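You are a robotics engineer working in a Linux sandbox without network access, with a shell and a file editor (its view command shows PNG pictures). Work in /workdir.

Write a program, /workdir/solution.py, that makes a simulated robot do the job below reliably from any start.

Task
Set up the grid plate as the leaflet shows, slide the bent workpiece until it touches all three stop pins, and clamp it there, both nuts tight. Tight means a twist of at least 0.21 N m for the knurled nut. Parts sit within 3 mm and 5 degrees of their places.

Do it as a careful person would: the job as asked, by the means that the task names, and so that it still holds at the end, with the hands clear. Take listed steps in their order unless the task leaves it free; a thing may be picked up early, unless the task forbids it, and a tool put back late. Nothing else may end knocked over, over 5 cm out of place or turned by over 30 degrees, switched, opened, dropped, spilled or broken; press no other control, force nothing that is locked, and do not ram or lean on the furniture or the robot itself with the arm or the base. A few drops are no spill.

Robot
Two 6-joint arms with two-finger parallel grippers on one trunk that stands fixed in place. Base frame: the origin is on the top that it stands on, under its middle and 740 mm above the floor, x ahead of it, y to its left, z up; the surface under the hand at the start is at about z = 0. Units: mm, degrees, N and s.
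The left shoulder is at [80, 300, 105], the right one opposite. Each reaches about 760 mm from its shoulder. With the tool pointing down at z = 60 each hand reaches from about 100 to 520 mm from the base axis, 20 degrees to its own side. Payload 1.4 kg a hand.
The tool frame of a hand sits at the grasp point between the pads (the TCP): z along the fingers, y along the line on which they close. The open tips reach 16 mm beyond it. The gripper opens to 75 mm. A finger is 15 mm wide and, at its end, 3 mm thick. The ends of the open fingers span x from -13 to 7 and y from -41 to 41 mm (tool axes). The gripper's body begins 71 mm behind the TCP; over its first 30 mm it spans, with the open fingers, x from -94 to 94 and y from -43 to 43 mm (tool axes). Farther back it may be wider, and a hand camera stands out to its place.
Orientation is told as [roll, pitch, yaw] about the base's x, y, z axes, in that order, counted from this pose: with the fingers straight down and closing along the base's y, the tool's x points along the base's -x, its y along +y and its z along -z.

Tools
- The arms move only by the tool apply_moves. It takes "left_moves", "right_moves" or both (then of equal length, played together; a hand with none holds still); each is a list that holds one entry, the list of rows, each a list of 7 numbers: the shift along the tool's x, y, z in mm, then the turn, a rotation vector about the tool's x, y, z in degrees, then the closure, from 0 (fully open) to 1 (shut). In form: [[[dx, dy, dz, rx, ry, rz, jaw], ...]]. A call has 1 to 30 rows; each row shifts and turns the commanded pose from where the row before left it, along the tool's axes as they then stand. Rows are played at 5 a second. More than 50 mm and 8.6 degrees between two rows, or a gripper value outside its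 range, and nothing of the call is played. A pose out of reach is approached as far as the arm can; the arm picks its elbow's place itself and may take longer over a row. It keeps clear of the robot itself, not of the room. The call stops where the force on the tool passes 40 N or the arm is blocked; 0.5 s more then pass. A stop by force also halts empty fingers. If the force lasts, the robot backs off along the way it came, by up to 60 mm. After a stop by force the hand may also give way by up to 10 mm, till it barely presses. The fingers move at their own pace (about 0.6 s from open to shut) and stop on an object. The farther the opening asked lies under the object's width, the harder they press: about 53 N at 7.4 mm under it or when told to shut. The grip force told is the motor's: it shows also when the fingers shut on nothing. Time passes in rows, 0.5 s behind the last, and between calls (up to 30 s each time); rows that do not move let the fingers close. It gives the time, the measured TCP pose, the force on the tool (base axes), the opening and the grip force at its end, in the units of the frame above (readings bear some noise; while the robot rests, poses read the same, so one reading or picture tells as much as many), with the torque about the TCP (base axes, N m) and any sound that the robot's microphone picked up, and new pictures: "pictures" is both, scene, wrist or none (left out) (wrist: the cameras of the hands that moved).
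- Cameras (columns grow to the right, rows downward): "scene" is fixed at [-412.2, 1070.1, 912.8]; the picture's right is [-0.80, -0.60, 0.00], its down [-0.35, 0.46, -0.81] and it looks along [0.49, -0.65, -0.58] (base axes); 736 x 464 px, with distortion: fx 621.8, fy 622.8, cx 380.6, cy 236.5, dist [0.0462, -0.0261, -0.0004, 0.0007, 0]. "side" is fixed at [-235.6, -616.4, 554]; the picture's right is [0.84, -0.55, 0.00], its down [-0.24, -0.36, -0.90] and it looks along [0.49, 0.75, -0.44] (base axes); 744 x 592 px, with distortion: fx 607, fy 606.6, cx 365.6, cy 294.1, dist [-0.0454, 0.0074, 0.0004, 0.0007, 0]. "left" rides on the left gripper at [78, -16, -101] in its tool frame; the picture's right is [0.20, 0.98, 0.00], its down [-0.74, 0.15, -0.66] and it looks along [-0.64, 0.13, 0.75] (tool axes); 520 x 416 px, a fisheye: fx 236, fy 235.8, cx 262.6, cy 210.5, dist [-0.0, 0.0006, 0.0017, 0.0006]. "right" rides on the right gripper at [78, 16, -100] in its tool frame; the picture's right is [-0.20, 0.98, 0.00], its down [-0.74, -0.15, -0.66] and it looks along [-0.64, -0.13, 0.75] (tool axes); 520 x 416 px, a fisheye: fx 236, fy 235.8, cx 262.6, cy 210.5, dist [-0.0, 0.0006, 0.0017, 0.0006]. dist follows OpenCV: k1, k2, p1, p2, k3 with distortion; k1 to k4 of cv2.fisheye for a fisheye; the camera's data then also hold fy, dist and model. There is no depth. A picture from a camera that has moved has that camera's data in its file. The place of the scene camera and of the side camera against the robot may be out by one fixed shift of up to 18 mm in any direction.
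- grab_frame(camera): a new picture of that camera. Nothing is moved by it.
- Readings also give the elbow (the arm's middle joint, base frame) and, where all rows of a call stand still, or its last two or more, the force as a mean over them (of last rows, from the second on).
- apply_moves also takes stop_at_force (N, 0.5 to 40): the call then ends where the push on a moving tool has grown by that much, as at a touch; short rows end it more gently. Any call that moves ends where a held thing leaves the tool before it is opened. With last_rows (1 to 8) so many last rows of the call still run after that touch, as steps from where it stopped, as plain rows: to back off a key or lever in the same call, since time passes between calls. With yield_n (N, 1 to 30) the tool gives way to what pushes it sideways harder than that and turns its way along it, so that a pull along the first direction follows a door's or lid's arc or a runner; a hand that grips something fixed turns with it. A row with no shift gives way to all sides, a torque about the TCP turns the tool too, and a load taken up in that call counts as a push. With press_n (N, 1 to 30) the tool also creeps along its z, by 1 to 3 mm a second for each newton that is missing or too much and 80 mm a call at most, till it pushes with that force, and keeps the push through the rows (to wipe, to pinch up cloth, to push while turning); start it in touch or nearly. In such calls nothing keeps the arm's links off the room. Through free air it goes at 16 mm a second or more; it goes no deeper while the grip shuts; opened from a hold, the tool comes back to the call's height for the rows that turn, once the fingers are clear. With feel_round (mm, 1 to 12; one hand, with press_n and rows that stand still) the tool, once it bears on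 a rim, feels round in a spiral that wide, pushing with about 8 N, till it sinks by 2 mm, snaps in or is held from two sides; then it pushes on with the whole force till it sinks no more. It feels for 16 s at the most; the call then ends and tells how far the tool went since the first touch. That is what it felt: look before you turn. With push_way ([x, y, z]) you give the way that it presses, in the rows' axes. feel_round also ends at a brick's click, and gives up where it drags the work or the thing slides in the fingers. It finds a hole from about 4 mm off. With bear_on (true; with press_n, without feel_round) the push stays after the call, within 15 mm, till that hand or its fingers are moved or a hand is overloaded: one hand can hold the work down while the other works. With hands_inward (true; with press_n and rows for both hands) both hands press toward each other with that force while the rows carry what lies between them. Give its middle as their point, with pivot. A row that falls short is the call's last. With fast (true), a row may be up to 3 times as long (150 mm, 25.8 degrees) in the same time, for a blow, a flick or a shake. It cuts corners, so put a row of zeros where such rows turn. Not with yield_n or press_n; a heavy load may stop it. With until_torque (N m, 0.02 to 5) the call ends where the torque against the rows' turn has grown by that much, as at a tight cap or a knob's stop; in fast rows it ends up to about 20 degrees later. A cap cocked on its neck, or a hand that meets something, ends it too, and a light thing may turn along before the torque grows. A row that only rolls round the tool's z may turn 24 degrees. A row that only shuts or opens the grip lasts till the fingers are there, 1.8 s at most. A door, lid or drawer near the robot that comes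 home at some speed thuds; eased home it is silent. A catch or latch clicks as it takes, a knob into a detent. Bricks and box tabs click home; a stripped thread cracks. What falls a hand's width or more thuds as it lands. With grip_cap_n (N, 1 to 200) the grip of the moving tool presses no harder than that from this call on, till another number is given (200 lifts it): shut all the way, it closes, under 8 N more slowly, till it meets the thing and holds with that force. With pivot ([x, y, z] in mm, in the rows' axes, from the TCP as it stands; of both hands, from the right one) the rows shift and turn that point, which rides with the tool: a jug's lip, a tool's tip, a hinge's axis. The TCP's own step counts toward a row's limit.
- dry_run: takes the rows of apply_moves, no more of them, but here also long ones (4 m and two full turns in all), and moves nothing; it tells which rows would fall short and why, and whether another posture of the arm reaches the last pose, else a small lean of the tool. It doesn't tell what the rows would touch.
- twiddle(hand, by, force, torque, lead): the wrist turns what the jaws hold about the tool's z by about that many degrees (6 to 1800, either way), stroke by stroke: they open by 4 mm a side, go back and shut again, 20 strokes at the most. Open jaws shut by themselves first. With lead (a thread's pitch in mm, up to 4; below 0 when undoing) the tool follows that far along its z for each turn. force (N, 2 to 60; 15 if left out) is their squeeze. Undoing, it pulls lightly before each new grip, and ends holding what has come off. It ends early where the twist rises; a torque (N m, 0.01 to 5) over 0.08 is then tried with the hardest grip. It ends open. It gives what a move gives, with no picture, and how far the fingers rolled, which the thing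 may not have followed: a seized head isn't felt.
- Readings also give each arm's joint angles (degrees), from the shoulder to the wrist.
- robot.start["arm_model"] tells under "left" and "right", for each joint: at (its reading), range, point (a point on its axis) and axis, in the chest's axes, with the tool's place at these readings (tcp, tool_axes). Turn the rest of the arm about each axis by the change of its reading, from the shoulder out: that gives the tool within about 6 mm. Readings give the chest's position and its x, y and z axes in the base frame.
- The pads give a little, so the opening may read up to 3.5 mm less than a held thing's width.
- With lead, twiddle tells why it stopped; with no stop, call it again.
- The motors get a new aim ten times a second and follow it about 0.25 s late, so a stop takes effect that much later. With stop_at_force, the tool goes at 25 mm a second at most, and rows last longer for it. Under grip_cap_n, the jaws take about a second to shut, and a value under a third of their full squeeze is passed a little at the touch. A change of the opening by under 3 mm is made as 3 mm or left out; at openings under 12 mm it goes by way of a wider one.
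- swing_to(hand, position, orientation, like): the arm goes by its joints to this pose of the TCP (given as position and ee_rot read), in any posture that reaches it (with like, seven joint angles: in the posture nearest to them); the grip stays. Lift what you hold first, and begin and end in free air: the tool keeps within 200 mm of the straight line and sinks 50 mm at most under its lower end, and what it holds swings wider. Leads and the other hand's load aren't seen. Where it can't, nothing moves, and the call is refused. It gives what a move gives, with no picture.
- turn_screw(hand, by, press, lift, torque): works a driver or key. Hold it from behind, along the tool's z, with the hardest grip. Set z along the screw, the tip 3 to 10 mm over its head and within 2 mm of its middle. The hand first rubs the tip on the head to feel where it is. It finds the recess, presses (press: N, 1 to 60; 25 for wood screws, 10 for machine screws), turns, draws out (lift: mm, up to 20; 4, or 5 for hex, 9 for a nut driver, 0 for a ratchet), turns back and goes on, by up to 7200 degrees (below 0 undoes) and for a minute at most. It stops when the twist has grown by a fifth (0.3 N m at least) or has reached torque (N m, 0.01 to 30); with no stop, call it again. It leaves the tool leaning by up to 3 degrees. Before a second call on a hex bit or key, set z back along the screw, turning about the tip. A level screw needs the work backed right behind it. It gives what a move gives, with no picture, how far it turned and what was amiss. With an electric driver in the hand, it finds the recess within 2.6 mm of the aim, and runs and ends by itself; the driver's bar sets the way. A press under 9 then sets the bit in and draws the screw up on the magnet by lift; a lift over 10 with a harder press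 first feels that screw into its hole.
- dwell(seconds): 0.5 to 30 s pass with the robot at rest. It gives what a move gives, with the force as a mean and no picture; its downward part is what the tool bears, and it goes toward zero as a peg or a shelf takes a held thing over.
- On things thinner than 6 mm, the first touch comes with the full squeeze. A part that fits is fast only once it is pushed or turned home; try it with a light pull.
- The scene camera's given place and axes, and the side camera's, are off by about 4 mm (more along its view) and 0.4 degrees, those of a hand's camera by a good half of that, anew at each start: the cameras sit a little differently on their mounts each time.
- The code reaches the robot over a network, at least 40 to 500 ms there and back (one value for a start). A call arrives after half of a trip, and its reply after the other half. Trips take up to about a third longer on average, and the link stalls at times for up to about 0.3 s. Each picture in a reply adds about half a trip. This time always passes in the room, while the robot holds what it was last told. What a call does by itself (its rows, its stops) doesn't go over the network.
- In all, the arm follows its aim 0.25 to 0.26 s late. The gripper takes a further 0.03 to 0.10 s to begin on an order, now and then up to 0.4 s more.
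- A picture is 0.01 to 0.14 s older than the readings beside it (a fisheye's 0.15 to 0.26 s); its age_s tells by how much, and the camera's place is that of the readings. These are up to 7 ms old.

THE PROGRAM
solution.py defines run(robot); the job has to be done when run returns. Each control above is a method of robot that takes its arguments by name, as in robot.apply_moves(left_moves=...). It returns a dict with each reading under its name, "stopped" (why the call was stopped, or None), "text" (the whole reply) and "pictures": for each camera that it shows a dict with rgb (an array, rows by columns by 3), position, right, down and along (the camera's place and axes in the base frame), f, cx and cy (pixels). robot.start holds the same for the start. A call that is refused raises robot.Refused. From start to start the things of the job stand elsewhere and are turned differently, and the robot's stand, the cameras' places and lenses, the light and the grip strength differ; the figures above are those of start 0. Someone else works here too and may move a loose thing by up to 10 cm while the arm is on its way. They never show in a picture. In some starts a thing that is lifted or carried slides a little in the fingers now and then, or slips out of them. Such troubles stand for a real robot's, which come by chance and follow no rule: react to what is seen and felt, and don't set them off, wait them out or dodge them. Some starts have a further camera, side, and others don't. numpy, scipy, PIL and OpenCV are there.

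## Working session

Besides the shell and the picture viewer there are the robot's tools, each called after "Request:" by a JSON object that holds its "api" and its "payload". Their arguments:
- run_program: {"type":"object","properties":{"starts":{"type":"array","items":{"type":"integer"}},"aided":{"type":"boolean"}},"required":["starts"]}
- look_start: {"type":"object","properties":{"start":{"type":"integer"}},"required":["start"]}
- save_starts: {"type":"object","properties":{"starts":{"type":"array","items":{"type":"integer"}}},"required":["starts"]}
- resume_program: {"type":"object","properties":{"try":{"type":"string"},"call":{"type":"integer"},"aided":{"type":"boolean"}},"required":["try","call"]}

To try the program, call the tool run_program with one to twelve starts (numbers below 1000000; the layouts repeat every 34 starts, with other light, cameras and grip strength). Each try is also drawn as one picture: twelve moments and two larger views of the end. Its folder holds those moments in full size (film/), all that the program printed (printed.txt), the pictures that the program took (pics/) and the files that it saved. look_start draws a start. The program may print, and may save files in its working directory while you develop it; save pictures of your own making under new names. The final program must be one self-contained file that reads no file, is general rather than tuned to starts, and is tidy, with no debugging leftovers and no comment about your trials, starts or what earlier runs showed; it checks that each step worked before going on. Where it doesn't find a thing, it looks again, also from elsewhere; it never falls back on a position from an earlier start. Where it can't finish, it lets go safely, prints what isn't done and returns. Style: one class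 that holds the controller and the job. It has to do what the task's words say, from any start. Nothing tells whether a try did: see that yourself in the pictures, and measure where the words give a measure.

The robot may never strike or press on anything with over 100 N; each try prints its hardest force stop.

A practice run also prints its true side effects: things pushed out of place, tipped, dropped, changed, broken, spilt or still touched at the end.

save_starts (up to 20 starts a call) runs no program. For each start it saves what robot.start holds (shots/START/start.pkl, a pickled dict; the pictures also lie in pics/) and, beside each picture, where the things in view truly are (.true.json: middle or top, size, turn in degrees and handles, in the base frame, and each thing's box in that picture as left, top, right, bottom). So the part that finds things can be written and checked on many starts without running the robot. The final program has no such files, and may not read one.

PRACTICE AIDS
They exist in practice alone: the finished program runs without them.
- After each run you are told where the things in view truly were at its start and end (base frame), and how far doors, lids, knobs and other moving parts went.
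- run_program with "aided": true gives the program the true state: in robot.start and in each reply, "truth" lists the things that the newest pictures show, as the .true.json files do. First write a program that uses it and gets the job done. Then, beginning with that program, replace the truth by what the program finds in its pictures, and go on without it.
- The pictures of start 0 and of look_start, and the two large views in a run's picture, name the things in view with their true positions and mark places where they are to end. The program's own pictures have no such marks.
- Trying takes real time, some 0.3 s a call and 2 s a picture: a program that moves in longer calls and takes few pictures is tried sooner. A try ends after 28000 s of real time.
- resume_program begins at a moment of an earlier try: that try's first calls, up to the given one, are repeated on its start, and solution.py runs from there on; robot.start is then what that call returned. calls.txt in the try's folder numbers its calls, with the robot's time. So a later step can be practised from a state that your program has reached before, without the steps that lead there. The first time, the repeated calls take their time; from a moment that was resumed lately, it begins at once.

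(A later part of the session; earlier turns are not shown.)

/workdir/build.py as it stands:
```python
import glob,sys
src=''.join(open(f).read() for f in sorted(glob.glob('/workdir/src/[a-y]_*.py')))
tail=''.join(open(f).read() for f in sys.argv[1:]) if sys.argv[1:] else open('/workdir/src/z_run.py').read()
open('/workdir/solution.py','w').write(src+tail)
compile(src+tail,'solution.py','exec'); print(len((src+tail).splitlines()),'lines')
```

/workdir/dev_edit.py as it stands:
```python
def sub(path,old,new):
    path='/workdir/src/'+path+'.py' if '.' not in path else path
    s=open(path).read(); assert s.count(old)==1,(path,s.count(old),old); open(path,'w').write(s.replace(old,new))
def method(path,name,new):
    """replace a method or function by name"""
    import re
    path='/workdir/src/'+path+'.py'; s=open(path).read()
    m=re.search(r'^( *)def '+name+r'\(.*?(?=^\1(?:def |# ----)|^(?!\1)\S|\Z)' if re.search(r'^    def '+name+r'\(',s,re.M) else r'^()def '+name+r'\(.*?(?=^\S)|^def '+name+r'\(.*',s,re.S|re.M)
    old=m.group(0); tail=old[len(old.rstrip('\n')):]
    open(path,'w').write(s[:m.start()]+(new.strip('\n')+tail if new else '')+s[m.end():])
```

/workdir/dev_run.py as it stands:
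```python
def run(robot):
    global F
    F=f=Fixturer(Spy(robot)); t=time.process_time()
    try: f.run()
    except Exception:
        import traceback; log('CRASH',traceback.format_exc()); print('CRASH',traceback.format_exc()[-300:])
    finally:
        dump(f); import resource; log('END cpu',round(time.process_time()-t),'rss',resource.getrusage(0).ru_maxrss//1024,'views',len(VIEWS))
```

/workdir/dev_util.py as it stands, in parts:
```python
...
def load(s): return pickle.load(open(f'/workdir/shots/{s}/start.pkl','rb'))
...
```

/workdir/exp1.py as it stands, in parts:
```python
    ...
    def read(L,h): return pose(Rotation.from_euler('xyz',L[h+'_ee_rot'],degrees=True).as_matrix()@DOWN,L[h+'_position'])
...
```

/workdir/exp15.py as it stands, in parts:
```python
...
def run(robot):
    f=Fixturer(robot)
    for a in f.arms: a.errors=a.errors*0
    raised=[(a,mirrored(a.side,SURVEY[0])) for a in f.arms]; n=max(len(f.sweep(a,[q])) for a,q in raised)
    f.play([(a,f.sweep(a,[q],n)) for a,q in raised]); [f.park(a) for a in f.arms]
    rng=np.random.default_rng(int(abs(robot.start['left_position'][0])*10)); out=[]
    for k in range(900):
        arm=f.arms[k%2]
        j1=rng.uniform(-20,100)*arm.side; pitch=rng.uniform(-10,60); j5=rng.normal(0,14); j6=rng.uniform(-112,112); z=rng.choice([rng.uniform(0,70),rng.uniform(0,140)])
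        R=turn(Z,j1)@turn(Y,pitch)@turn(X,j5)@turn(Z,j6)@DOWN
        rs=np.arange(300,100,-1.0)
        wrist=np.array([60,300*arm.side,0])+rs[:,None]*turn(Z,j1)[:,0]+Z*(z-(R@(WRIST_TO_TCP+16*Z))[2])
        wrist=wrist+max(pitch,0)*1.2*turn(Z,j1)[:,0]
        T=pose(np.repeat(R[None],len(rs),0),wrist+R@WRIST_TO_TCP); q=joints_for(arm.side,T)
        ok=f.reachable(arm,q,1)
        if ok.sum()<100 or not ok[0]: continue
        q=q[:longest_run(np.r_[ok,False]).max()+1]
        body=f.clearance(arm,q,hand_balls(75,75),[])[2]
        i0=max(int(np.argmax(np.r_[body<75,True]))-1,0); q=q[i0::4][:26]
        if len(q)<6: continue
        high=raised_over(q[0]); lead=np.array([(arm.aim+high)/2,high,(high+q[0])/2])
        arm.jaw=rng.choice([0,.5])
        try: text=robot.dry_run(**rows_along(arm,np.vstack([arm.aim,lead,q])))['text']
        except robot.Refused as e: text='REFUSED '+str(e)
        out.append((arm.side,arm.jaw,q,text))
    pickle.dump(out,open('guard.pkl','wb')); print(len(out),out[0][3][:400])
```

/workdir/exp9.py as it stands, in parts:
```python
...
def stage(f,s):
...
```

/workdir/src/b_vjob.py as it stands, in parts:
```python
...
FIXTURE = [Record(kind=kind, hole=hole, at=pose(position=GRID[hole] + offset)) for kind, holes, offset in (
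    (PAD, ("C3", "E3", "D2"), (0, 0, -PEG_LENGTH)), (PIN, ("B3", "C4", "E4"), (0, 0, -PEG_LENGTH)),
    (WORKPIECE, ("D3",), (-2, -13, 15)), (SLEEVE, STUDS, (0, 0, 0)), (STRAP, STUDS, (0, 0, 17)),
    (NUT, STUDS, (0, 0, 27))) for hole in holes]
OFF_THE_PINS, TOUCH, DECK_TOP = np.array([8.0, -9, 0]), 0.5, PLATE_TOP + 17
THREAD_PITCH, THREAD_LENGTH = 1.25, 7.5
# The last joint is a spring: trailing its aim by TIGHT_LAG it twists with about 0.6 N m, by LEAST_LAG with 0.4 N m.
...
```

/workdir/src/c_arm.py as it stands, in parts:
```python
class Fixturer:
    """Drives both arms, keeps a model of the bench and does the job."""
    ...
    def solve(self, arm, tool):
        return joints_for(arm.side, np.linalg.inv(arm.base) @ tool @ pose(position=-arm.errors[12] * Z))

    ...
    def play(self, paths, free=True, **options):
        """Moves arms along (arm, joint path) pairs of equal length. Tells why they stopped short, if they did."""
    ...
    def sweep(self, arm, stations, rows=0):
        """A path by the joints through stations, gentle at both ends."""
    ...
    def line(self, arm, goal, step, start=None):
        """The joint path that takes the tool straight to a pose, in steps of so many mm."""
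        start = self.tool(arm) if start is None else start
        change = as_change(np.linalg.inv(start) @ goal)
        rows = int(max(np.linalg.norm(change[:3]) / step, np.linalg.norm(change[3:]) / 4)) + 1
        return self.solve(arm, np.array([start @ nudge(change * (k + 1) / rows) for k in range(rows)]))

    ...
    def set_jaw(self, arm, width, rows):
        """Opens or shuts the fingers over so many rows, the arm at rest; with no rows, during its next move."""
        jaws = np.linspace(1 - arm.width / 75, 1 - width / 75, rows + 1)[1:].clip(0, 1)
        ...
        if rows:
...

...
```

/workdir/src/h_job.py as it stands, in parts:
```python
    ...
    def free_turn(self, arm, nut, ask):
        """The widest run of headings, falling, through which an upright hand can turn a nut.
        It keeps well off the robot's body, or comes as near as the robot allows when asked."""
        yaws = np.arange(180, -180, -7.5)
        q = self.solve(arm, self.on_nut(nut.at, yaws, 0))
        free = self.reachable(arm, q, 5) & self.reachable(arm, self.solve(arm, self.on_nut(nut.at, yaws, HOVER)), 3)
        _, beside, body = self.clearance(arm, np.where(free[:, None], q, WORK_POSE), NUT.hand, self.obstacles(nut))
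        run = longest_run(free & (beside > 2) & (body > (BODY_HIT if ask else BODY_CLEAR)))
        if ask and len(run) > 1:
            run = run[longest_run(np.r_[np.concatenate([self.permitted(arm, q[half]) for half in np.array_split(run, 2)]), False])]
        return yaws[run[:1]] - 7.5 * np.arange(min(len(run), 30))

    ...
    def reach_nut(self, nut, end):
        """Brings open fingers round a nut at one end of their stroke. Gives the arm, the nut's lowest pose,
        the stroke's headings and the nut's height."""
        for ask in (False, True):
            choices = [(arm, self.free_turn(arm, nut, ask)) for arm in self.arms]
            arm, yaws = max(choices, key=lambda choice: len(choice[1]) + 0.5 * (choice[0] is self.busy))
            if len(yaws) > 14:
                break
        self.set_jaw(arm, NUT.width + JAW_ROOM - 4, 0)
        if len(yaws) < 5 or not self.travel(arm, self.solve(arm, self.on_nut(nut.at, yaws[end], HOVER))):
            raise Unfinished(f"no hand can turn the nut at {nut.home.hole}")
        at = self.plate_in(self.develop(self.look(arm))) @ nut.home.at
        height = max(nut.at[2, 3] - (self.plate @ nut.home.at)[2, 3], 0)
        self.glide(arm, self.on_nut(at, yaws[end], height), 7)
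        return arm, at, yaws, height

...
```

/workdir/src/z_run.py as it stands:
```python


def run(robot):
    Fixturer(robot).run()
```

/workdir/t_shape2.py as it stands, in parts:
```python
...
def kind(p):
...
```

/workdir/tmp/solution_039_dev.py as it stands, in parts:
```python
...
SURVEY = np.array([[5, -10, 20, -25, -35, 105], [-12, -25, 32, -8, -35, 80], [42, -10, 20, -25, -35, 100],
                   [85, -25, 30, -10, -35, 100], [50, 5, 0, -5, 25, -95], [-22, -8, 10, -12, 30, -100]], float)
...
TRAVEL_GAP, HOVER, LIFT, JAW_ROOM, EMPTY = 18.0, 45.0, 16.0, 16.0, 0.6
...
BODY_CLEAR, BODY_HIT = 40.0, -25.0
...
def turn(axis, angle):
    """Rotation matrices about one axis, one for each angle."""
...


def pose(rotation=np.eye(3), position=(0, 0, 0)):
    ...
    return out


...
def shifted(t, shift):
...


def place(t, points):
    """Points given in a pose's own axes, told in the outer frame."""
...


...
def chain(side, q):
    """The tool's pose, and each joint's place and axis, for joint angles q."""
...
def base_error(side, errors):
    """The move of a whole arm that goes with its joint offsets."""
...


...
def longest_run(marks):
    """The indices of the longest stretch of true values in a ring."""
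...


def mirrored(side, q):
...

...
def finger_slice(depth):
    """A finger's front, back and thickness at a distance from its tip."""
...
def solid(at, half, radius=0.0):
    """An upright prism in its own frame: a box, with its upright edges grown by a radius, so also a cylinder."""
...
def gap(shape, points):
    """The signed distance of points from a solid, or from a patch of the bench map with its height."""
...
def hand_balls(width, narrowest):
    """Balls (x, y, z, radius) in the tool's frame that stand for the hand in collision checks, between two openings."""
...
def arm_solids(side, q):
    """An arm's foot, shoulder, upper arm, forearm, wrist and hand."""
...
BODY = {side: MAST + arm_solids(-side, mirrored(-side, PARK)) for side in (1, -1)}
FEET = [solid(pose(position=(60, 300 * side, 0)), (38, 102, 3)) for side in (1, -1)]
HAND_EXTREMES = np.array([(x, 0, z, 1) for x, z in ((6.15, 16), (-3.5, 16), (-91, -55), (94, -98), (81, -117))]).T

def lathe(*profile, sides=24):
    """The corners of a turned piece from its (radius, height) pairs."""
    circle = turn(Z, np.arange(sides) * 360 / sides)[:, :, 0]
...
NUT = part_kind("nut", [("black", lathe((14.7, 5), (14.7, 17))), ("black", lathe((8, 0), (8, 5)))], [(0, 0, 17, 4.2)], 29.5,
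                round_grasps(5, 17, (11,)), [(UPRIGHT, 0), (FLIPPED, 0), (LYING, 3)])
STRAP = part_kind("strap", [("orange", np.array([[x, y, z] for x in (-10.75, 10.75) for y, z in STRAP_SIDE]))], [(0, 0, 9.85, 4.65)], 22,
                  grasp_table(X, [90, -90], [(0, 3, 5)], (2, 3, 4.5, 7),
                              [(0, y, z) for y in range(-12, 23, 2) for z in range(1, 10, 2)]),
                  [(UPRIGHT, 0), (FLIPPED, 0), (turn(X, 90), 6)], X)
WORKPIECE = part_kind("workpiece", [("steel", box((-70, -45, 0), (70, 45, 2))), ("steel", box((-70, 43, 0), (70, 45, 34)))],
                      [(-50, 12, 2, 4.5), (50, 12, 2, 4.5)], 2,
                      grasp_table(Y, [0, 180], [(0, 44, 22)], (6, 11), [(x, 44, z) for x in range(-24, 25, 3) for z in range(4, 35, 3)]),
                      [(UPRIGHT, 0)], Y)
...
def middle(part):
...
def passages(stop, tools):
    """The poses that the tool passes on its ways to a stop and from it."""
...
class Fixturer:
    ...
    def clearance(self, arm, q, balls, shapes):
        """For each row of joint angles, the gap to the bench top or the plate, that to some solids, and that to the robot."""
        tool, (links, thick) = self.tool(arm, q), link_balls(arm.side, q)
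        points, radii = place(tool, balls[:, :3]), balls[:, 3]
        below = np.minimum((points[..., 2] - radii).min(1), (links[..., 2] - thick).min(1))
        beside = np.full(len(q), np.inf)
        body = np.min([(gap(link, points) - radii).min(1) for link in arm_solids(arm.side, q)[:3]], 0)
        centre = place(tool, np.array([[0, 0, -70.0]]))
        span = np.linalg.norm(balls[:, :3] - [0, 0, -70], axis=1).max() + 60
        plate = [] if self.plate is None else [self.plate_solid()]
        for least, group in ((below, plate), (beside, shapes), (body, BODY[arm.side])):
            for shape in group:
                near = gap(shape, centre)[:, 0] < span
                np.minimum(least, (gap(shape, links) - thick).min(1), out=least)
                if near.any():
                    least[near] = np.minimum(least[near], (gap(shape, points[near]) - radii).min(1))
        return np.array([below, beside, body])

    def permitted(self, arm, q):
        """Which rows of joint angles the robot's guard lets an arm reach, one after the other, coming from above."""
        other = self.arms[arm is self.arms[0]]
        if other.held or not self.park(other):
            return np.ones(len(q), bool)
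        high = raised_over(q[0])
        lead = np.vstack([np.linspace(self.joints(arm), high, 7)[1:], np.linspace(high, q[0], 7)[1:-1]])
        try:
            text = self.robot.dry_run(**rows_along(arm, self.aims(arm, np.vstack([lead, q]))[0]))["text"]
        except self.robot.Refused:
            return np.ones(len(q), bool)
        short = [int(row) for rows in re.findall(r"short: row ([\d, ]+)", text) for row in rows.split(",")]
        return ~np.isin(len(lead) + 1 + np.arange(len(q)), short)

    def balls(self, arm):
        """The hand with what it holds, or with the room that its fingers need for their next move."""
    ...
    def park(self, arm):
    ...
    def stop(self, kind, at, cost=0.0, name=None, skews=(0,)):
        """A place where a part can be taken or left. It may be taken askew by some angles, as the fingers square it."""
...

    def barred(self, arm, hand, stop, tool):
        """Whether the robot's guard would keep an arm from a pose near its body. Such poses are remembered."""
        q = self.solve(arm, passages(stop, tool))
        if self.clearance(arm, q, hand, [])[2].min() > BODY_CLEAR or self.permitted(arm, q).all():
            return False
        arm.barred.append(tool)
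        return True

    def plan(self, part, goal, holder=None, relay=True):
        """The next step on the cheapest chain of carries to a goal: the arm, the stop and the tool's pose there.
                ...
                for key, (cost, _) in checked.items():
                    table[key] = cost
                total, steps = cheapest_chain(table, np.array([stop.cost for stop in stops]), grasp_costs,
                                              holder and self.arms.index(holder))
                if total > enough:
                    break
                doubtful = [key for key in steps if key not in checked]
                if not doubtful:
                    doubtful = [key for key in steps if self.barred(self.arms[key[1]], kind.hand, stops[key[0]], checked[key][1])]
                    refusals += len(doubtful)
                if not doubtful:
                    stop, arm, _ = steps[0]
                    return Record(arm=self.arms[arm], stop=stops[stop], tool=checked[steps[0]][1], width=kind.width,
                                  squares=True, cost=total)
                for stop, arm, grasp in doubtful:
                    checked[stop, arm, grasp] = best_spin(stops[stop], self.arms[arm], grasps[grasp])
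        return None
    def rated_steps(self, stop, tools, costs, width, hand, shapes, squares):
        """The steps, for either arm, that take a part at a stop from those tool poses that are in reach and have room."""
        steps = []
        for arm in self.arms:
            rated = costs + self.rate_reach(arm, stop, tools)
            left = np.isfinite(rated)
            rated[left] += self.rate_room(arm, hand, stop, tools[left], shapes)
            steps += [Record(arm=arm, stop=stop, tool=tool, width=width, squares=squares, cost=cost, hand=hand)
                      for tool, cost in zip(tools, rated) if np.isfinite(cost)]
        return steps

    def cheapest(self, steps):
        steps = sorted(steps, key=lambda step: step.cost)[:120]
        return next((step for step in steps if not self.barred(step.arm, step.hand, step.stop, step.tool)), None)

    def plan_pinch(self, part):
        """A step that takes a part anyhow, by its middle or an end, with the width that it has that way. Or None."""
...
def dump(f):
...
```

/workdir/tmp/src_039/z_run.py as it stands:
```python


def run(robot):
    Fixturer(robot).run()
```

```bash
cd /workdir && cat > tmp/g2.py <<'E'
exec(open('/workdir/dev_off.py').read())
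import collections
D=pickle.load(open('tmp/guard.pkl','rb'))
B=[]
for run,side,jaw,q,k,why,body,mm,deg in D:
    if why and 1<k<len(q):
        t=k-mm/4; i=int(np.floor(t)); qb=q[i]+(q[i+1]-q[i])*(t-i); B.append((side,jaw,qb))
print(len(B))
rows=[]
for side,jaw,q in B:
    tool=chain(side,q)[0]; balls=hand_balls(75*(1-jaw),75*(1-jaw)); P=place(tool,balls[:,:3])
    S=arm_solids(side,q)[:3]+BODY[side]
    G=np.array([gap(s,P)-balls[:,3] for s in S]); i,j=np.unravel_index(G.argmin(),G.shape)
    rows.append((i,*balls[j,:3].round(),G.min(),jaw,*mirrored(side,q)))
rows=np.array(rows); pickle.dump(B,open('tmp/guardB.pkl','wb'))
c=collections.defaultdict(list)
for r in rows: c[(int(r[0]),int(r[1]),abs(int(r[2])),int(r[3]))].append(r)
for k,v in sorted(c.items(),key=lambda e:-len(e[1]))[:24]:
    v=np.array(v); print(k,len(v),np.percentile(v[:,4],[0,25,50,75,100]).round(),'|j6|',np.percentile(abs(v[:,11]),[0,50,100]).round(),'j3',np.percentile(v[:,8],[0,50,100]).round(),'pitch',np.percentile(v[:,7:10].sum(1),[0,50,100]).round())
print(json.dumps(pickle.load(open('runs/041_start296/start.pkl','rb'))['arm_model']['left'])[:1500])
E
python tmp/g2.py
```

```text
676
(1, 81, 24, -104) 103 [-17.  -0.   6.  11.  38.] |j6| [ 0. 14. 52.] j3 [42. 46. 55.] pitch [-10.   3.  24.]
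(2, 81, 24, -104) 69 [-13.  12.  20.  29.  49.] |j6| [ 1. 27. 68.] j3 [29. 41. 58.] pitch [-7. 25. 41.]
(1, 6, 64, -52) 60 [-12.   0.   5.  22.  49.] |j6| [43. 62. 99.] j3 [38. 48. 58.] pitch [-9. 12. 29.]
(1, -66, 60, -78) 57 [-19.  -1.   4.  12.  53.] |j6| [ 75. 102. 111.] j3 [42. 50. 68.] pitch [-8. 10. 32.]
(1, 6, 45, -52) 50 [ 0. 14. 18. 29. 63.] |j6| [39. 67. 93.] j3 [40. 46. 54.] pitch [-9. 12. 26.]
(1, -85, 41, -62) 35 [ 2. 16. 21. 26. 63.] |j6| [ 77. 103. 112.] j3 [40. 47. 59.] pitch [-2. 21. 48.]
(2, 6, 45, -52) 29 [ 5. 15. 19. 31. 52.] |j6| [43. 66. 90.] j3 [48. 53. 58.] pitch [-6.  7. 35.]
(1, -22, 60, -78) 27 [-14.  -6.   0.   4.  36.] |j6| [ 54.  79. 106.] j3 [44. 51. 60.] pitch [-7. 12. 30.]
(1, -66, 42, -78) 27 [-3. 15. 20. 25. 52.] |j6| [ 90.  98. 111.] j3 [43. 51. 68.] pitch [-8.  7. 23.]
(1, -22, 42, -78) 24 [ 6. 12. 17. 32. 63.] |j6| [ 47.  81. 102.] j3 [42. 52. 67.] pitch [-7.  9. 26.]
(2, 6, 64, -52) 22 [-7.  2.  9. 23. 47.] |j6| [41. 66. 92.] j3 [42. 52. 56.] pitch [-5. 10. 33.]
(2, -22, 42, -78) 21 [ 1. 12. 22. 36. 51.] |j6| [70. 79. 90.] j3 [53. 59. 65.] pitch [-9. -4. 12.]
(2, -66, 42, -78) 13 [ 3. 13. 16. 35. 53.] |j6| [ 80.  93. 112.] j3 [56. 59. 64.] pitch [-10.  -6.  17.]
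(2, -22, 60, -78) 11 [-13.  -8.  -7.   3.  33.] |j6| [57. 76. 99.] j3 [55. 60. 64.] pitch [-10.  -5.   6.]
(1, 56, 24, -104) 11 [ 1.  6. 11. 14. 26.] |j6| [41. 49. 54.] j3 [47. 54. 57.] pitch [-9.  1. 13.]
(1, -44, 60, -78) 10 [-3.  0.  2. 11. 44.] |j6| [ 58.  80. 108.] j3 [46. 51. 57.] pitch [-4. 14. 44.]
(2, -85, 41, -62) 7 [14. 17. 21. 22. 23.] |j6| [ 96. 105. 109.] j3 [53. 55. 56.] pitch [-9.  5. 12.]
(2, -66, 60, -78) 7 [-7. -4.  2. 16. 39.] |j6| [ 83. 103. 110.] j3 [57. 58. 61.] pitch [-8. -4.  4.]
(1, 6, 41, 16) 7 [-2.  1.  3. 30. 52.] |j6| [45. 54. 60.] j3 [31. 42. 44.] pitch [25. 28. 37.]
(1, 6, 22, 16) 6 [17. 20. 45. 67. 74.] |j6| [47. 60. 82.] j3 [30. 38. 42.] pitch [17. 27. 37.]
(1, 81, 0, -104) 6 [-14.   1.   6.   8.  13.] |j6| [ 1. 12. 23.] j3 [43. 46. 49.] pitch [-8. -1.  9.]
(1, 6, 57, -39) 6 [-6. -5. -5. -4. -1.] |j6| [47. 59. 79.] j3 [41. 44. 44.] pitch [-9.  5. 17.]
(1, 6, 33, -26) 5 [ 8. 12. 12. 15. 66.] |j6| [54. 66. 70.] j3 [39. 49. 49.] pitch [29. 38. 40.]
(2, -4, 41, -74) 5 [ 1. 11. 17. 20. 23.] |j6| [45. 61. 66.] j3 [57. 59. 63.] pitch [-9. -3. 18.]
{"at": [0.51, 25.3, 0.0, 76.36, 79.68, 89.46, 0.51], "range": [[-148.0, 173.0], [-88.0, 118.0], [0.0, 0.0], [2.0, 175.0], [-88.0, 88.0], [2.0, 178.0], [-118.0, 118.0]], "point": [[60.0, 300.0, -40.9], [80.0, 299.8, 0.0], [80.0, 299.8, 0.0], [192.8, 298.8, 238.7], [444.9, 296.5, 248.0], [482.6, 296.2, 173.1], [442.3, 296.2, 138.7]], "axis": [[0.0, 0.0, -1.0], [0.009, 1.0, 0.0], [0.0, 0.0, 0.0], [0.009, 1.0, 0.0], [0.009, 1.0, 0.0], [0.9997, -0.009, -0.0233], [0.0234, 0.0092, 0.9997]], "slides": [false, false, false, false, false, false, false], "tcp": [395.3, 295.0, 8.8], "tool_axes": [[-0.9997, 0.0001, 0.0234], [-0.0001, 1.0, -0.0092], [-0.0234, -0.0092, -0.9997]]}
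```

```bash
cd /workdir && cat > tmp/g3.py <<'E'
exec(open('/workdir/dev_off.py').read())
D=pickle.load(open('tmp/guard.pkl','rb'))
R=[]
for run,side,jaw,q,k,why,body,mm,deg in D:
    if why and 1<k<len(q):
        t=k-mm/4; i=int(np.floor(t)); qb=q[i]+(q[i+1]-q[i])*(t-i)
        tool=chain(side,qb)[0]; balls=hand_balls(75,75); P=place(tool,balls[:,:3])
        G=min((gap(s,P)-balls[:,3]).min() for s in arm_solids(side,qb)[:3])
        m=mirrored(side,qb); R.append((int(run),side,jaw,G,*m,m[1:4].sum(),place(tool,16*Z)[2]))
R=np.array(R)
def show(name,x,edges):
    print(name,' | '.join(f"{a}..{b}: {np.percentile(R[(x>=a)&(x<b),3],[5,50,95]).round().astype(int)}" for a,b in zip(edges,edges[1:]) if ((x>=a)&(x<b)).sum()>3))
show('run',R[:,0],[200,250,300]); show('side',R[:,1],[-2,0,2]); show('jaw',R[:,2],[0,.1,1])
show('j1',R[:,4],[-20,0,20,40,50,60,70,80,90,100]); show('j5',R[:,8],[-50,-20,-7,7,20,50]); show('j6',R[:,9],[-120,-90,-60,-30,0,30,60,90,120]); show('pitch',R[:,10],[-10,0,10,20,30,40,60]); show('z',R[:,11],[0,15,30,50,70,100,140])
E
python tmp/g3.py
```

```text
run 200..250: [-8  5 41] | 250..300: [-9  4 40]
side -2..0: [-10   4  44] | 0..2: [-8  6 38]
jaw 0..0.1: [-8  5 42] | 0.1..1: [-9  5 39]
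j1 -20..0: [-9  2 13] | 0..20: [-10   1  14] | 20..40: [-7  3 21] | 40..50: [-8  5 32] | 50..60: [-6  6 30] | 60..70: [-7 10 51] | 70..80: [-9 13 50] | 80..90: [-8 18 47] | 90..100: [-7 18 47]
j5 -50..-20: [-13   2  22] | -20..-7: [-8  4 36] | -7..7: [-7  5 45] | 7..20: [-10   8  40] | 20..50: [-12   8  48]
j6 -120..-90: [-6  5 39] | -90..-60: [-9  3 48] | -60..-30: [-8  5 46] | -30..0: [-4  9 23] | 0..30: [-16   9  30] | 30..60: [-7  4 39] | 60..90: [-8  2 38] | 90..120: [-8  4 34]
pitch -10..0: [-11   1  25] | 0..10: [-13   2  33] | 10..20: [-6  5 39] | 20..30: [-1 13 45] | 30..40: [-4 23 53] | 40..60: [ 9 44 55]
z 0..15: [-10  10  46] | 15..30: [-11   7  47] | 30..50: [-6  5 37] | 50..70: [-8  2 12] | 70..100: [-10  -2  10] | 100..140: [-4  2  9]
```

```bash
cd /workdir && sed -i 's/^    rng=np.random/    [f.set_jaw(a,30,4) for a in f.arms]\n    rng=np.random/; s/arm.jaw=rng.choice(\[0,.5\])/rng.choice([0,.5])/; s/range(900)/range(1800)/' exp15.py && python build.py exp15.py
```

```text
2161 lines
```

Request:
{"api": "run_program", "payload": {"starts": [296]}}

```text
start 296: the program ran to its end; ended at 183 s after 1022 calls; force stops 0; side effects: none; picture: runs/043_start296/film.png
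truly, at the start (base frame, mm): rest pad middle [273.0, 246.0, 15.0], turned 114.0 degrees; rest pad middle [453.0, -68.0, 15.0], turned -14.0 degrees; rest pad middle [417.0, 54.0, 15.0], turned -102.0 degrees; stop pin middle [217.0, 247.0, 28.0], turned 47.0 degrees; stop pin middle [167.0, 7.0, 28.0], turned -176.0 degrees; stop pin middle [503.0, 55.0, 28.0], turned 107.0 degrees; bent steel workpiece middle [455.0, -468.0, 17.0], turned -72.0 degrees; spacer sleeve middle [80.0, -492.0, 9.0], turned 108.0 degrees; clamp strap middle [295.0, -618.0, 5.0], turned 57.0 degrees; spacer sleeve middle [147.0, -98.0, 9.0], turned 128.0 degrees; clamp strap middle [111.0, -378.0, 5.0], turned -5.0 degrees; knurled nut middle [275.0, -540.0, 9.0], turned 135.0 degrees; knurled nut middle [147.0, -239.0, 9.0], turned -155.0 degrees; leaflet middle [646.0, -238.0, 133.0], turned -90.0 degrees; rubber mallet middle [680.0, 220.0, 29.0], turned -82.0 degrees
truly, at the end (base frame, mm): rest pad middle [273.0, 246.0, 15.0], turned 114.0 degrees; rest pad middle [453.0, -68.0, 15.0], turned -14.0 degrees; rest pad middle [417.0, 54.0, 15.0], turned -102.0 degrees; stop pin middle [217.0, 247.0, 28.0], turned 47.0 degrees; stop pin middle [167.0, 7.0, 28.0], turned -176.0 degrees; stop pin middle [503.0, 55.0, 28.0], turned 107.0 degrees; bent steel workpiece middle [455.0, -468.0, 17.0], turned -72.0 degrees; spacer sleeve middle [80.0, -492.0, 9.0], turned 108.0 degrees; clamp strap middle [295.0, -618.0, 5.0], turned 57.0 degrees; spacer sleeve middle [147.0, -98.0, 9.0], turned 128.0 degrees; clamp strap middle [111.0, -378.0, 5.0], turned -5.0 degrees; knurled nut middle [275.0, -540.0, 9.0], turned 135.0 degrees; knurled nut middle [147.0, -239.0, 9.0], turned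 -155.0 degrees
1017 every row is in reach
```

```bash
cd /workdir && python build.py dev_log.py dev_run.py; cat > tmp/g4.py <<'E'
exec(open('/workdir/dev_off.py').read())
def load(r):
    out=[]
    for side,jaw,q,text in pickle.load(open(r+'/guard.pkl','rb')):
        rows=[int(x) for m in re.findall(r"short: row ([\d, ]+)",text) for x in m.split(',')]
        w=re.search(r'short by ([\d.]+) mm',text); k=min([x-4 for x in rows],default=len(q))
        out.append((side,q,k-(float(w.group(1))/4 if w else 0),bool(w)))
    return out
if __name__=='__main__':
    A,B=load('runs/042_start296'),load('runs/043_start296'); d=[]
    for a,b in zip(A,B):
        assert np.allclose(a[1],b[1])
        if a[3] and b[3]: d.append(4*(b[2]-a[2]))
    print(len(A),len(B),len(d),sum(a[3] for a in A),sum(b[3] for b in B[:len(A)]),np.percentile(d,[0,5,25,50,75,95,100]))
E
python tmp/g4.py
```

```text
2213 lines
497 1017 200 323 205 [-38.    0.    0.   18.5  22.   25.   28. ]
```

```bash
cd /workdir && cat > tmp/g5.py <<'E'
__name__='x'; exec(open('/workdir/tmp/g4.py').read())
import collections
B=[];FREE=[]
for r,w in (('runs/042_start296',75),('runs/042_start228',75),('runs/043_start296',30)):
    for side,q,t,hit in load(r):
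        if hit and 1<t<len(q)-1:
            i=int(np.floor(t)); B.append((side,w,q[i]+(q[i+1]-q[i])*(t-i)))
        elif not hit: FREE.append((side,w,q[-1]))
pickle.dump((B,FREE),open('tmp/guardB.pkl','wb')); print(len(B),len(FREE))
rows=[]
for side,w,q in B:
    tool=chain(side,q)[0]; balls=hand_balls(w,w); P=place(tool,balls[:,:3])
    S=arm_solids(side,q)[:3]+[solid(pose(position=(60,300*side,0)),(38+8,102+8,3+8))]
    G=np.array([gap(s,P)-balls[:,3] for s in S]); i,j=np.unravel_index(G.argmin(),G.shape)
    rows.append((i,*balls[j,:3].round(),G.min(),w,*mirrored(side,q),*(P[j]-[60,300*side,0])*[1,side,1]))
rows=np.array(rows)
c=collections.defaultdict(list)
for r in rows: c[(int(r[0]),int(r[1]),abs(int(r[2])),int(r[3]))].append(r)
for k,v in sorted(c.items(),key=lambda e:-len(e[1]))[:26]:
    v=np.array(v); print(k,len(v),np.percentile(v[:,4],[0,25,50,75,100]).round(),'|j6|',np.percentile(abs(v[:,11]),[0,50,100]).round(),'j1',np.percentile(v[:,6],[0,50,100]).round(),'z',np.percentile(v[:,14],[0,50,100]).round())
v=rows[(rows[:,3]>-10)]; v=v[np.argsort(v[:,6])]; print(v[::max(1,len(v)//30)][:,[0,4,12,13,14]].round().tolist())
E
python tmp/g5.py
```

```text
1113 903
(1, 81, 24, -104) 169 [-17.  -0.   6.  10.  29.] |j6| [ 0. 13. 52.] j1 [-18.  54. 100.] z [100. 143. 171.]
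(1, -66, 60, -78) 106 [-22.  -1.   4.   9.  33.] |j6| [ 78. 101. 112.] j1 [-17.  26.  97.] z [ 63. 133. 166.]
(1, 6, 64, -52) 99 [-12.  -3.   2.   5.  34.] |j6| [ 39.  61. 102.] j1 [-20.  39.  97.] z [ 71. 117. 151.]
(2, 81, 24, -104) 67 [-13.   8.  13.  20.  40.] |j6| [ 1. 27. 68.] j1 [-15.  60. 100.] z [ 97. 176. 199.]
(1, -85, 41, -62) 51 [-8.  1.  3.  6. 17.] |j6| [ 73. 101. 111.] j1 [-13.  39.  98.] z [ 66. 118. 163.]
(1, -22, 60, -78) 47 [-14.  -6.  -2.   3.  35.] |j6| [ 47.  79. 106.] j1 [-15.  29.  96.] z [ 75. 132. 163.]
(3, -4, 38, 16) 41 [-10.  13.  20.  28.  41.] |j6| [  7.  63. 110.] j1 [ 27.  76. 100.] z [ 1. 29. 52.]
(1, 6, 42, -52) 38 [-1.  2.  5.  6. 38.] |j6| [43. 67. 92.] j1 [-10.  31. 100.] z [ 78. 117. 138.]
(2, 6, 64, -52) 34 [-8. -1.  3.  6. 19.] |j6| [41. 66. 92.] j1 [-14.  27.  88.] z [ 79.  93. 114.]
(3, -4, 40, 16) 27 [-11.   7.  11.  18.  36.] |j6| [ 0. 29. 96.] j1 [ 40.  87. 100.] z [-0. 19. 46.]
(3, -4, 15, 16) 27 [-4.  5. 12. 18. 34.] |j6| [ 20.  67. 109.] j1 [-15.  78. 100.] z [ 7. 22. 45.]
(3, 6, 38, 16) 26 [-5.  7. 14. 26. 34.] |j6| [  2.  73. 105.] j1 [24. 79. 97.] z [ 2. 22. 45.]
(3, 6, 15, 16) 26 [-2.  3. 13. 18. 43.] |j6| [ 32.  73. 109.] j1 [24. 77. 99.] z [ 4. 19. 46.]
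(2, -22, 60, -78) 23 [-15.  -8.  -1.   5.  23.] |j6| [56. 74. 99.] j1 [-15.  18.  87.] z [ 86. 103. 114.]
(3, 6, 41, 16) 23 [-6. -0.  3. 11. 14.] |j6| [  2.  53. 105.] j1 [  5.  78. 100.] z [ 1. 10. 23.]
(2, 6, 42, -52) 22 [-5. -0.  2.  7. 18.] |j6| [48. 63. 95.] j1 [-14.  25.  87.] z [ 80.  97. 110.]
(2, -85, 41, -62) 21 [-5. -2. -1.  1. 11.] |j6| [ 78.  99. 111.] j1 [-12.  36.  88.] z [ 82.  96. 111.]
(3, 6, 18, 16) 19 [-3.  4.  8. 12. 24.] |j6| [ 42.  65. 102.] j1 [-11.  81.  95.] z [ 5. 16. 34.]
(2, -66, 60, -78) 18 [-11.  -4.   1.  24.  39.] |j6| [ 83.  99. 112.] j1 [-13.  44.  95.] z [ 71. 101. 112.]
(2, -4, 41, -74) 18 [-3.  1.  2.  4. 16.] |j6| [54. 64. 84.] j1 [-2. 28. 99.] z [ 91. 102. 113.]
(3, -4, 18, 16) 17 [-10.   3.  13.  18.  22.] |j6| [ 3. 37. 97.] j1 [39. 83. 99.] z [ 0. 22. 31.]
(1, -44, 60, -78) 11 [-3. -0.  1.  4. 11.] |j6| [ 73.  80. 108.] j1 [ 2. 49. 87.] z [ 91. 124. 164.]
(1, 81, 0, -104) 11 [-14.   2.   6.   9.  13.] |j6| [ 1. 13. 46.] j1 [-11.   9.  76.] z [133. 149. 167.]
(1, 6, 57, -39) 9 [-7. -6. -5. -3.  3.] |j6| [47. 61. 79.] j1 [-19.  16.  80.] z [135. 141. 149.]
(1, 6, 51, -26) 8 [-7. -4. -2.  1.  3.] |j6| [41. 58. 70.] j1 [-19.  -8.  76.] z [ 66.  73. 143.]
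(1, 6, 41, 16) 7 [-2.  1.  3.  6. 12.] |j6| [45. 51. 82.] j1 [-6. 50. 99.] z [59. 66. 81.]
[[1.0, 6.0, 57.0, -27.0, 74.0], [1.0, 6.0, 63.0, -10.0, 61.0], [3.0, -1.0, 31.0, 82.0, 10.0], [3.0, 1.0, 47.0, 90.0, 5.0], [3.0, 5.0, 38.0, 101.0, 16.0], [3.0, 23.0, 8.0, 114.0, 34.0], [3.0, 2.0, 47.0, 57.0, 13.0], [1.0, 7.0, 64.0, 29.0, 60.0], [3.0, 22.0, 62.0, 104.0, 26.0], [3.0, -2.0, 14.0, 100.0, 9.0], [3.0, 15.0, 56.0, 46.0, 22.0], [3.0, -3.0, 4.0, 102.0, 8.0], [3.0, 18.0, 17.0, 117.0, 27.0], [3.0, 12.0, 56.0, 88.0, 19.0], [3.0, -2.0, 6.0, 108.0, 3.0], [3.0, 8.0, -10.0, 111.0, 19.0], [3.0, 1.0, -40.0, 110.0, 12.0], [1.0, 17.0, 18.0, 70.0, 73.0], [3.0, 27.0, 2.0, 125.0, 33.0], [3.0, 12.0, 16.0, 116.0, 22.0], [3.0, 16.0, 1.0, 124.0, 18.0], [3.0, 7.0, -37.0, 104.0, 18.0], [3.0, 34.0, 40.0, 104.0, 45.0], [3.0, 17.0, 54.0, 89.0, 27.0], [3.0, 12.0, 51.0, 108.0, 23.0], [3.0, 14.0, 22.0, 121.0, 19.0], [3.0, 10.0, 49.0, 115.0, 18.0], [2.0, -1.0, -35.0, 53.0, 94.0], [3.0, -2.0, -25.0, 100.0, 9.0], [3.0, 11.0, -14.0, 111.0, 22.0], [3.0, 2.0, -18.0, 112.0, 11.0], [3.0, 18.0, -46.0, 97.0, 29.0], [3.0, 17.0, 9.0, 123.0, 22.0]]
```

```bash
cd /workdir && cat > tmp/g6.py <<'E'
exec(open('/workdir/dev_off.py').read())
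B,FREE=pickle.load(open('tmp/guardB.pkl','rb'))
def prep(L):
    out=[]
    for w in (75,30):
        q=np.array([mirrored(s,q) for s,ww,q in L if ww==w]); side=np.array([s for s,ww,q in L if ww==w])
        out.append((w,q,side))
    return out
def hand(w,p):
    balls, half = [], max(p['hmin'], w / 2 + p['hout'])
    for depth in (0, 7, 14, 22, 31, 42, 55, 68):
        front, back, thick = finger_slice(depth)
        count = int((front - back) / 11) + 2
        for x, out in zip(np.linspace(front, back, count), np.linspace(thick, max(3, thick / 2), count)):
            balls += [(x, sign * y, 16 - depth, 0.05 * depth) for sign in (1, -1) for y in [w / 2, w / 2 + out]]
    balls += [(x, y, -62 - (x + 85) / 7, 9) for x in np.linspace(-85, -4, 6) for y in np.linspace(-41, 41, 6)]
    balls += [(x, y, -78, 15) for x in (p['rx0'], (p['rx0']+p['rx1'])/2, p['rx1']) for y in (15 - half, half - 15)]
    balls += [(x, y+p['cy'], p['cz'], p['cr']) for x in (30, 56, p['cx']) for y in (-p['cw'], 0, p['cw'])]
    balls += [(-44, 0, z, 36) for z in (-110, -140, -170)]
    return np.array(balls)
def solids(q,p):
    tool, joints, _ = chain(1, q); swing = turn(Z, q[..., 0]); upper = swing @ turn(Y, q[..., 1])
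    S=[solid(pose(position=(60+p['fx'],300,0)),(p['fx0']+(p['fx1']-p['fx0'])*s,p['fy0']+(p['fy1']-p['fy0'])*s,p['fz0']+(p['fz1']-p['fz0'])*s),p['fr0']+(p['fr1']-p['fr0'])*s) for s in np.linspace(0,1,NF)]
    S+=[solid(pose(swing, joints[..., 1, :]) @ pose(position=(p['sx'], 0, p['sz'])), (p['shx'], p['shy'], p['shz']), p['sr']),
        solid(pose(upper, joints[..., 1:3, :].mean(-2))@pose(position=(p['ux'],0,0)), (p['uhx'], p['uhy'], p['uhz']), p['ur'])]
    return tool,S
def body(data,p):
    out=[]
    for w,q,side in data:
        balls=hand(w,p); tool,S=solids(q,p); P=place(tool,balls[:,:3])
        out.append(np.min([(gap(s,P)-balls[:,3]).min(1) for s in S],0))
    return np.concatenate(out)
NF=4
p0=dict(hmin=50,hout=38,rx0=-66,rx1=-22,cy=0,cz=-104,cr=13,cx=81,cw=24,fx=0,fx0=45,fx1=10,fy0=110,fy1=10,fz0=15,fz1=70,fr0=5,fr1=37,sx=-10,sz=0,shx=30,shy=26,shz=42,sr=16,ux=0,uhx=32,uhy=42,uhz=160,ur=0)
dB,dF=prep(B),prep(FREE)
def fit(names,p0):
    def res(x):
        p={**p0,**dict(zip(names,x))}; return np.r_[body(dB,p),np.minimum(body(dF,p),0),(x-[p0[n] for n in names])*.15]
    r=least_squares(res,[p0[n] for n in names],loss='soft_l1',f_scale=4,diff_step=None,x_scale=5,max_nfev=25)
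    p={**p0,**dict(zip(names,r.x))}; print({n:round(float(p[n])) for n in names}); print(np.percentile(body(dB,p),[0,1,5,25,50,75,95,99,100]),body(dF,p).min(),flush=True); return p
print(np.percentile(body(dB,p0),[0,1,5,25,50,75,95,99,100]))
S=[n for n in p0 if n[0] in 'fsu']
p1=fit(S,p0); p2=fit(list(p0),p1)
pickle.dump((p1,p2),open('tmp/guardP.pkl','wb'))
E
time python tmp/g6.py
```

```text
[-21.86 -14.68  -8.62  -1.6    3.35   8.58  17.8   25.13  35.8 ]
{'fx': -1, 'fx0': 89, 'fx1': -146, 'fy0': 123, 'fy1': -6, 'fz0': 57, 'fz1': 68, 'fr0': -46, 'fr1': 174, 'sx': 11, 'sz': -1, 'shx': 51, 'shy': 14, 'shz': 49, 'sr': -19, 'ux': 12, 'uhx': 44, 'uhy': 33, 'uhz': 146, 'ur': -18}
[-18.    -9.75  -5.79  -1.65   0.7    2.92   7.08  11.37  16.  ] -15.8682247360986
{'hmin': 44, 'hout': 29, 'rx0': -76, 'rx1': -11, 'cy': -17, 'cz': -111, 'cr': 13, 'cx': 83, 'cw': 12, 'fx': -1, 'fx0': 82, 'fx1': -134, 'fy0': 121, 'fy1': -4, 'fz0': 61, 'fz1': 62, 'fr0': -40, 'fr1': 166, 'sx': 54, 'sz': 3, 'shx': 23, 'shy': 25, 'shz': 52, 'sr': -29, 'ux': 13, 'uhx': 45, 'uhy': 35, 'uhz': 146, 'ur': -17}
[-15.75  -7.87  -4.61  -1.3    0.23   2.05   5.19   8.93  13.31] -12.726575985665008
real	3m40.867s
user	3m1.967s
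sys	0m8.017s
```

```bash
cd /workdir && cat > tmp/g7.py <<'E'
exec(open('/workdir/dev_off.py').read())
B,FREE=pickle.load(open('tmp/guardB.pkl','rb'))
def prep(L):
    out=[]
    for w in (75,30):
        q=np.array([mirrored(s,q) for s,ww,q in L if ww==w]); balls=hand_balls(w,w); P=place(chain(1,q)[0],balls[:,:3])
        rest=np.min([(gap(s,P)-balls[:,3]).min(1) for s in arm_solids(1,q)[:3]],0); out.append((P,balls[:,3],rest))
    return out
dB,dF=prep(B),prep(FREE)
def body(d,S): return np.concatenate([np.min([rest]+[(gap(s,P)-r).min(1) for s in S],0) for P,r,rest in d])
pc=lambda v:np.percentile(v,[0,1,5,25,50,75,95,99,100]).round()
print(pc(body(dB,[])))
for n in (3,4):
  for m,h0,h1 in ((6,16,74),(10,20,80),(10,24,84),(14,24,84),(12,28,90)):
    S=[solid(pose(position=(60,300,0)),(38*(1-s),102*(1-s),h0+(h1-h0)*s),m+37*s) for s in np.arange(n)/n]
    print(n,m,h0,h1,pc(body(dB,S)),pc(body(dF,S))[:3])
E
time python tmp/g7.py
```

```text
[-22. -14.  -8.   0.   6.  17.  41.  50.  58.]
3 6 16 74 [-22. -14.  -8.  -0.   4.  10.  20.  28.  39.] [-25. -23. -12.]
3 10 20 80 [-22. -15.  -9.  -2.   3.   8.  17.  24.  33.] [-25. -23. -12.]
3 10 24 84 [-22. -16. -10.  -2.   3.   8.  15.  22.  31.] [-25. -23. -12.]
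3 14 24 84 [-23. -17. -11.  -3.   2.   7.  14.  18.  28.] [-25. -23. -13.]
3 12 28 90 [-22. -17. -11.  -3.   2.   6.  14.  18.  27.] [-25. -23. -13.]
4 6 16 74 [-22. -14.  -8.  -1.   4.  10.  20.  28.  38.] [-25. -23. -12.]
4 10 20 80 [-22. -15.  -9.  -2.   3.   8.  16.  24.  32.] [-25. -23. -12.]
4 10 24 84 [-22. -16. -10.  -2.   2.   7.  15.  21.  30.] [-25. -23. -12.]
4 14 24 84 [-23. -17. -11.  -3.   2.   6.  14.  19.  27.] [-25. -23. -13.]
4 12 28 90 [-22. -17. -11.  -3.   1.   6.  13.  17.  25.] [-25. -23. -13.]
real	0m2.156s
user	0m2.094s
sys	0m0.225s
```

```bash
cd /workdir && cat > tmp/e30.py <<'E'
from dev_edit import *
sub('b_see','''FEET = [solid(pose(position=(60, 300 * side, 0)), (38, 102, 3)) for side in (1, -1)]
''','''FEET = [solid(pose(position=(60, 300 * side, 0)), (38, 102, 3)) for side in (1, -1)]
# The guard also keeps a hand out of the slope from the rim of a foot up to its column.
SKIRTS = {side: [solid(pose(position=(60, 300 * side, 0)), half, radius)
                 for half, radius in (((38, 102, 28), 12), ((25, 68, 49), 24), ((13, 34, 69), 37))] for side in (1, -1)}
''')
sub('e_plan','(body, BODY[arm.side])):','(body, BODY[arm.side] + SKIRTS[arm.side])):')
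sub('e_plan','''    def permitted(self, arm, q):
        """Which rows of joint angles the robot's guard lets an arm reach, one after the other, coming from above."""
        other = self.arms[arm is self.arms[0]]
        if other.held or not self.park(other):
            return np.ones(len(q), bool)
''','''    def permitted(self, arm, q, opening):
        """Which rows of joint angles the robot's guard lets an arm reach, one after the other, coming from above.
        The guard goes by the fingers as they stand, so empty ones first take the opening that they would have."""
        other = self.arms[arm is self.arms[0]]
        if other.held or not self.park(other):
            return np.ones(len(q), bool)
        if not arm.held and abs(arm.width - opening) > 3:
            self.set_jaw(arm, opening, 3)
''')
sub('f_grasp','''    def barred(self, arm, hand, stop, tool):
        """Whether the robot's guard would keep an arm from a pose near its body. Such poses are remembered."""
        q = self.solve(arm, passages(stop, tool))
        if self.clearance(arm, q, hand, [])[2].min() > BODY_CLEAR or self.permitted(arm, q).all():
            return False
''','''    def barred(self, arm, width, stop, tool):
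        """Whether the robot's guard would keep an arm from a pose near its body. Such poses are remembered."""
        q, opening = self.solve(arm, passages(stop, tool)), width + JAW_ROOM
        body = self.clearance(arm, q, hand_balls(opening, opening), [])[2]
        if body.min() > BODY_CLEAR or self.permitted(arm, q, opening).all():
            return False
''')
sub('f_grasp','self.barred(self.arms[key[1]], kind.hand,','self.barred(self.arms[key[1]], kind.width,')
sub('f_grasp','squares=squares, cost=cost, hand=hand)','squares=squares, cost=cost)')
sub('f_grasp','self.barred(step.arm, step.hand,','self.barred(step.arm, step.width,')
sub('h_job','''            run = run[longest_run(np.r_[np.concatenate([self.permitted(arm, q[half]) for half in np.array_split(run, 2)]), False])]
''','''            allowed = [self.permitted(arm, q[half], NUT_OPENING) for half in np.array_split(run, 2)]
            run = run[longest_run(np.concatenate([*allowed, [False]]))]
''')
s=open('src/h_job.py').read(); assert s.count('NUT.width + JAW_ROOM - 4')==2; open('src/h_job.py','w').write(s.replace('NUT.width + JAW_ROOM - 4','NUT_OPENING'))
sub('b_vjob','THREAD_PITCH, THREAD_LENGTH = 1.25, 7.5','THREAD_PITCH, THREAD_LENGTH, NUT_OPENING = 1.25, 7.5, NUT.width + 12')
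E
PYTHONPATH=. python tmp/e30.py; cat t_all2.py; cat exp10.py | head -30
```

```text
from dev_off import *
exec(open('exp9_data.py').read()+open('exp9.py').read())
f=Fixturer(Record(start=pickle.load(open('runs/020_start1/start.pkl','rb'))))
for a in f.arms: a.errors=a.errors*0
Fixturer.permitted=lambda s,a,q: np.ones(len(q),bool)
for s in map(int,sys.argv[1:]): trial(f,s,sys.stdout)
_init=Fixturer.__init__
def work(f):
    pass
def new_arm(self,name):
    start=self.robot.start; q=joints_for(SIDE[name],read_pose(start,name)); mount=np.array(GIVEN[name])
    return Record(name=name, side=SIDE[name], q=q, aim=q.copy(), slack=0.0, jaw=0.0, force=np.zeros(3), width=start[name + "_width"], given_mount=mount, mount=mount, errors=ERROR_MEAN.copy(), base=np.eye(4), sightings=[], failures=[], barred=[], trail=[], held=None)
Fixturer.new_arm=new_arm
def work(f):
    restore(f); arm=f.arms[1]; f.busy=arm
    at=pose(turn(Z,62),(735,-182.3,0.2)); piece=new_part(WORKPIECE,at,1); f.parts=[piece]
    f.furniture=[solid(f.plate,(80,60,45))]
    toward=heading([60,-300,0]-at[:3,3]); way=turn(Z,toward)[:,0]
    def see():
        v=f.develop(f.look(arm)); ok=f.refit_resting(v,piece,6); log('PIECE',ok,piece.at[:3,3],heading(piece.at[:3,0]))
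    see(); f.set_jaw(arm,0,3)
    def at_tip(p,lean): return pose(turn(Z,toward+180)@turn(Y,-lean)@DOWN,p)@pose(position=(-6,0,-16))
    for press in (16,45):
        tool=at_tip(place(piece.at,np.array([-45,10,2.])),47)
        log('reach',f.solve(arm,tool))
        f.travel(arm,f.solve(arm,shifted(tool,50*Z))); see()
        for d in (10,0,-8,-press):
            f.glide(arm,shifted(tool,d*Z),4,False); log('  down',d,(f.tool(arm)-tool)[:3,3],arm.force)
        for d in (8,16,24,40,60):
            f.glide(arm,shifted(tool,d*way-press*Z),3,False); log('  pull',d,(f.tool(arm)-tool)[:3,3],arm.force); f.look(arm)
        f.glide(arm,shifted(f.tool(arm),50*Z),6); f.refit_resting(f.develop(f.look(arm)),piece,25); log('PIECE',piece.at[:3,3],heading(piece.at[:3,0]))
Fixturer.work=work
```

```bash
cd /workdir && cat > tmp/mk16.py <<'E'
import pickle,glob,numpy as np
C=[]
for r in ['041_start296','041_start228','041_start262','041_start211','039_start79','039_start43','038_start138','038_start177']:
    c=pickle.load(open(f'runs/{r}/cal.pkl','rb')); C.append([a[0].round(3).tolist() for a in c['arms']])
src=open('exp9.py').read().split('def trial')[0]
open('exp16.py','w').write(open('exp9_data.py').read()+src+f'CALS={C}\n'+'''
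def run(robot):
    f=Fixturer(robot)
    raised=[(a,mirrored(a.side,SURVEY[0])) for a in f.arms]; n=max(len(f.sweep(a,[q])) for a,q in raised)
    f.play([(a,f.sweep(a,[q],n)) for a,q in raised]); [f.park(a) for a in f.arms]
    Fixturer.park=lambda s,a: True
    out=open('log.txt','w')
    for k in ((0,2,4,6) if robot.start['left_position'][0]==393.8 else (1,3,5,7)):
      for a,e in zip(f.arms,CALS[k]): a.errors=np.array(e); a.base=base_error(a.side,a.errors)
      for s in (24,17,23,9,4,10,20,7,15,3,19,32):
        stage(f,s); line=[]
        for e in FIXTURE:
            at=shifted(e.at,OFF_THE_PINS*(e.kind is WORKPIECE)); goal=f.stop(e.kind,f.plate@at,name=e.hole)
            c=[p for p in f.parts if p.kind is e.kind and not p.home]
            if not c: continue
            p=c[0]; d=min(np.linalg.norm(middle(p)[:2]-[60,y]) for y in (300,-300))
            if d<(127 if e.kind is STRAP else 100):
                nb=sum(len(a.barred) for a in f.arms); st=f.plan(p,goal); n0=sum(len(a.barred) for a in f.arms); text=f'{e.kind.name} d{d:.0f} b{n0-nb} '
                if st is None:
                    st=f.plan_pinch(p); text+='pinch '+(f"c{st.cost:.0f} w{st.width}" if st else 'NONE')+f" b{sum(len(a.barred) for a in f.arms)-n0}"
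                else: text+=f'c{st.cost:.0f}'
                line.append(text)
            p.at=f.plate@e.at; p.home=e
        print(k,s,'; '.join(line),file=out,flush=True)
''')
E
python tmp/mk16.py && python build.py exp16.py
```

```text
2178 lines
```

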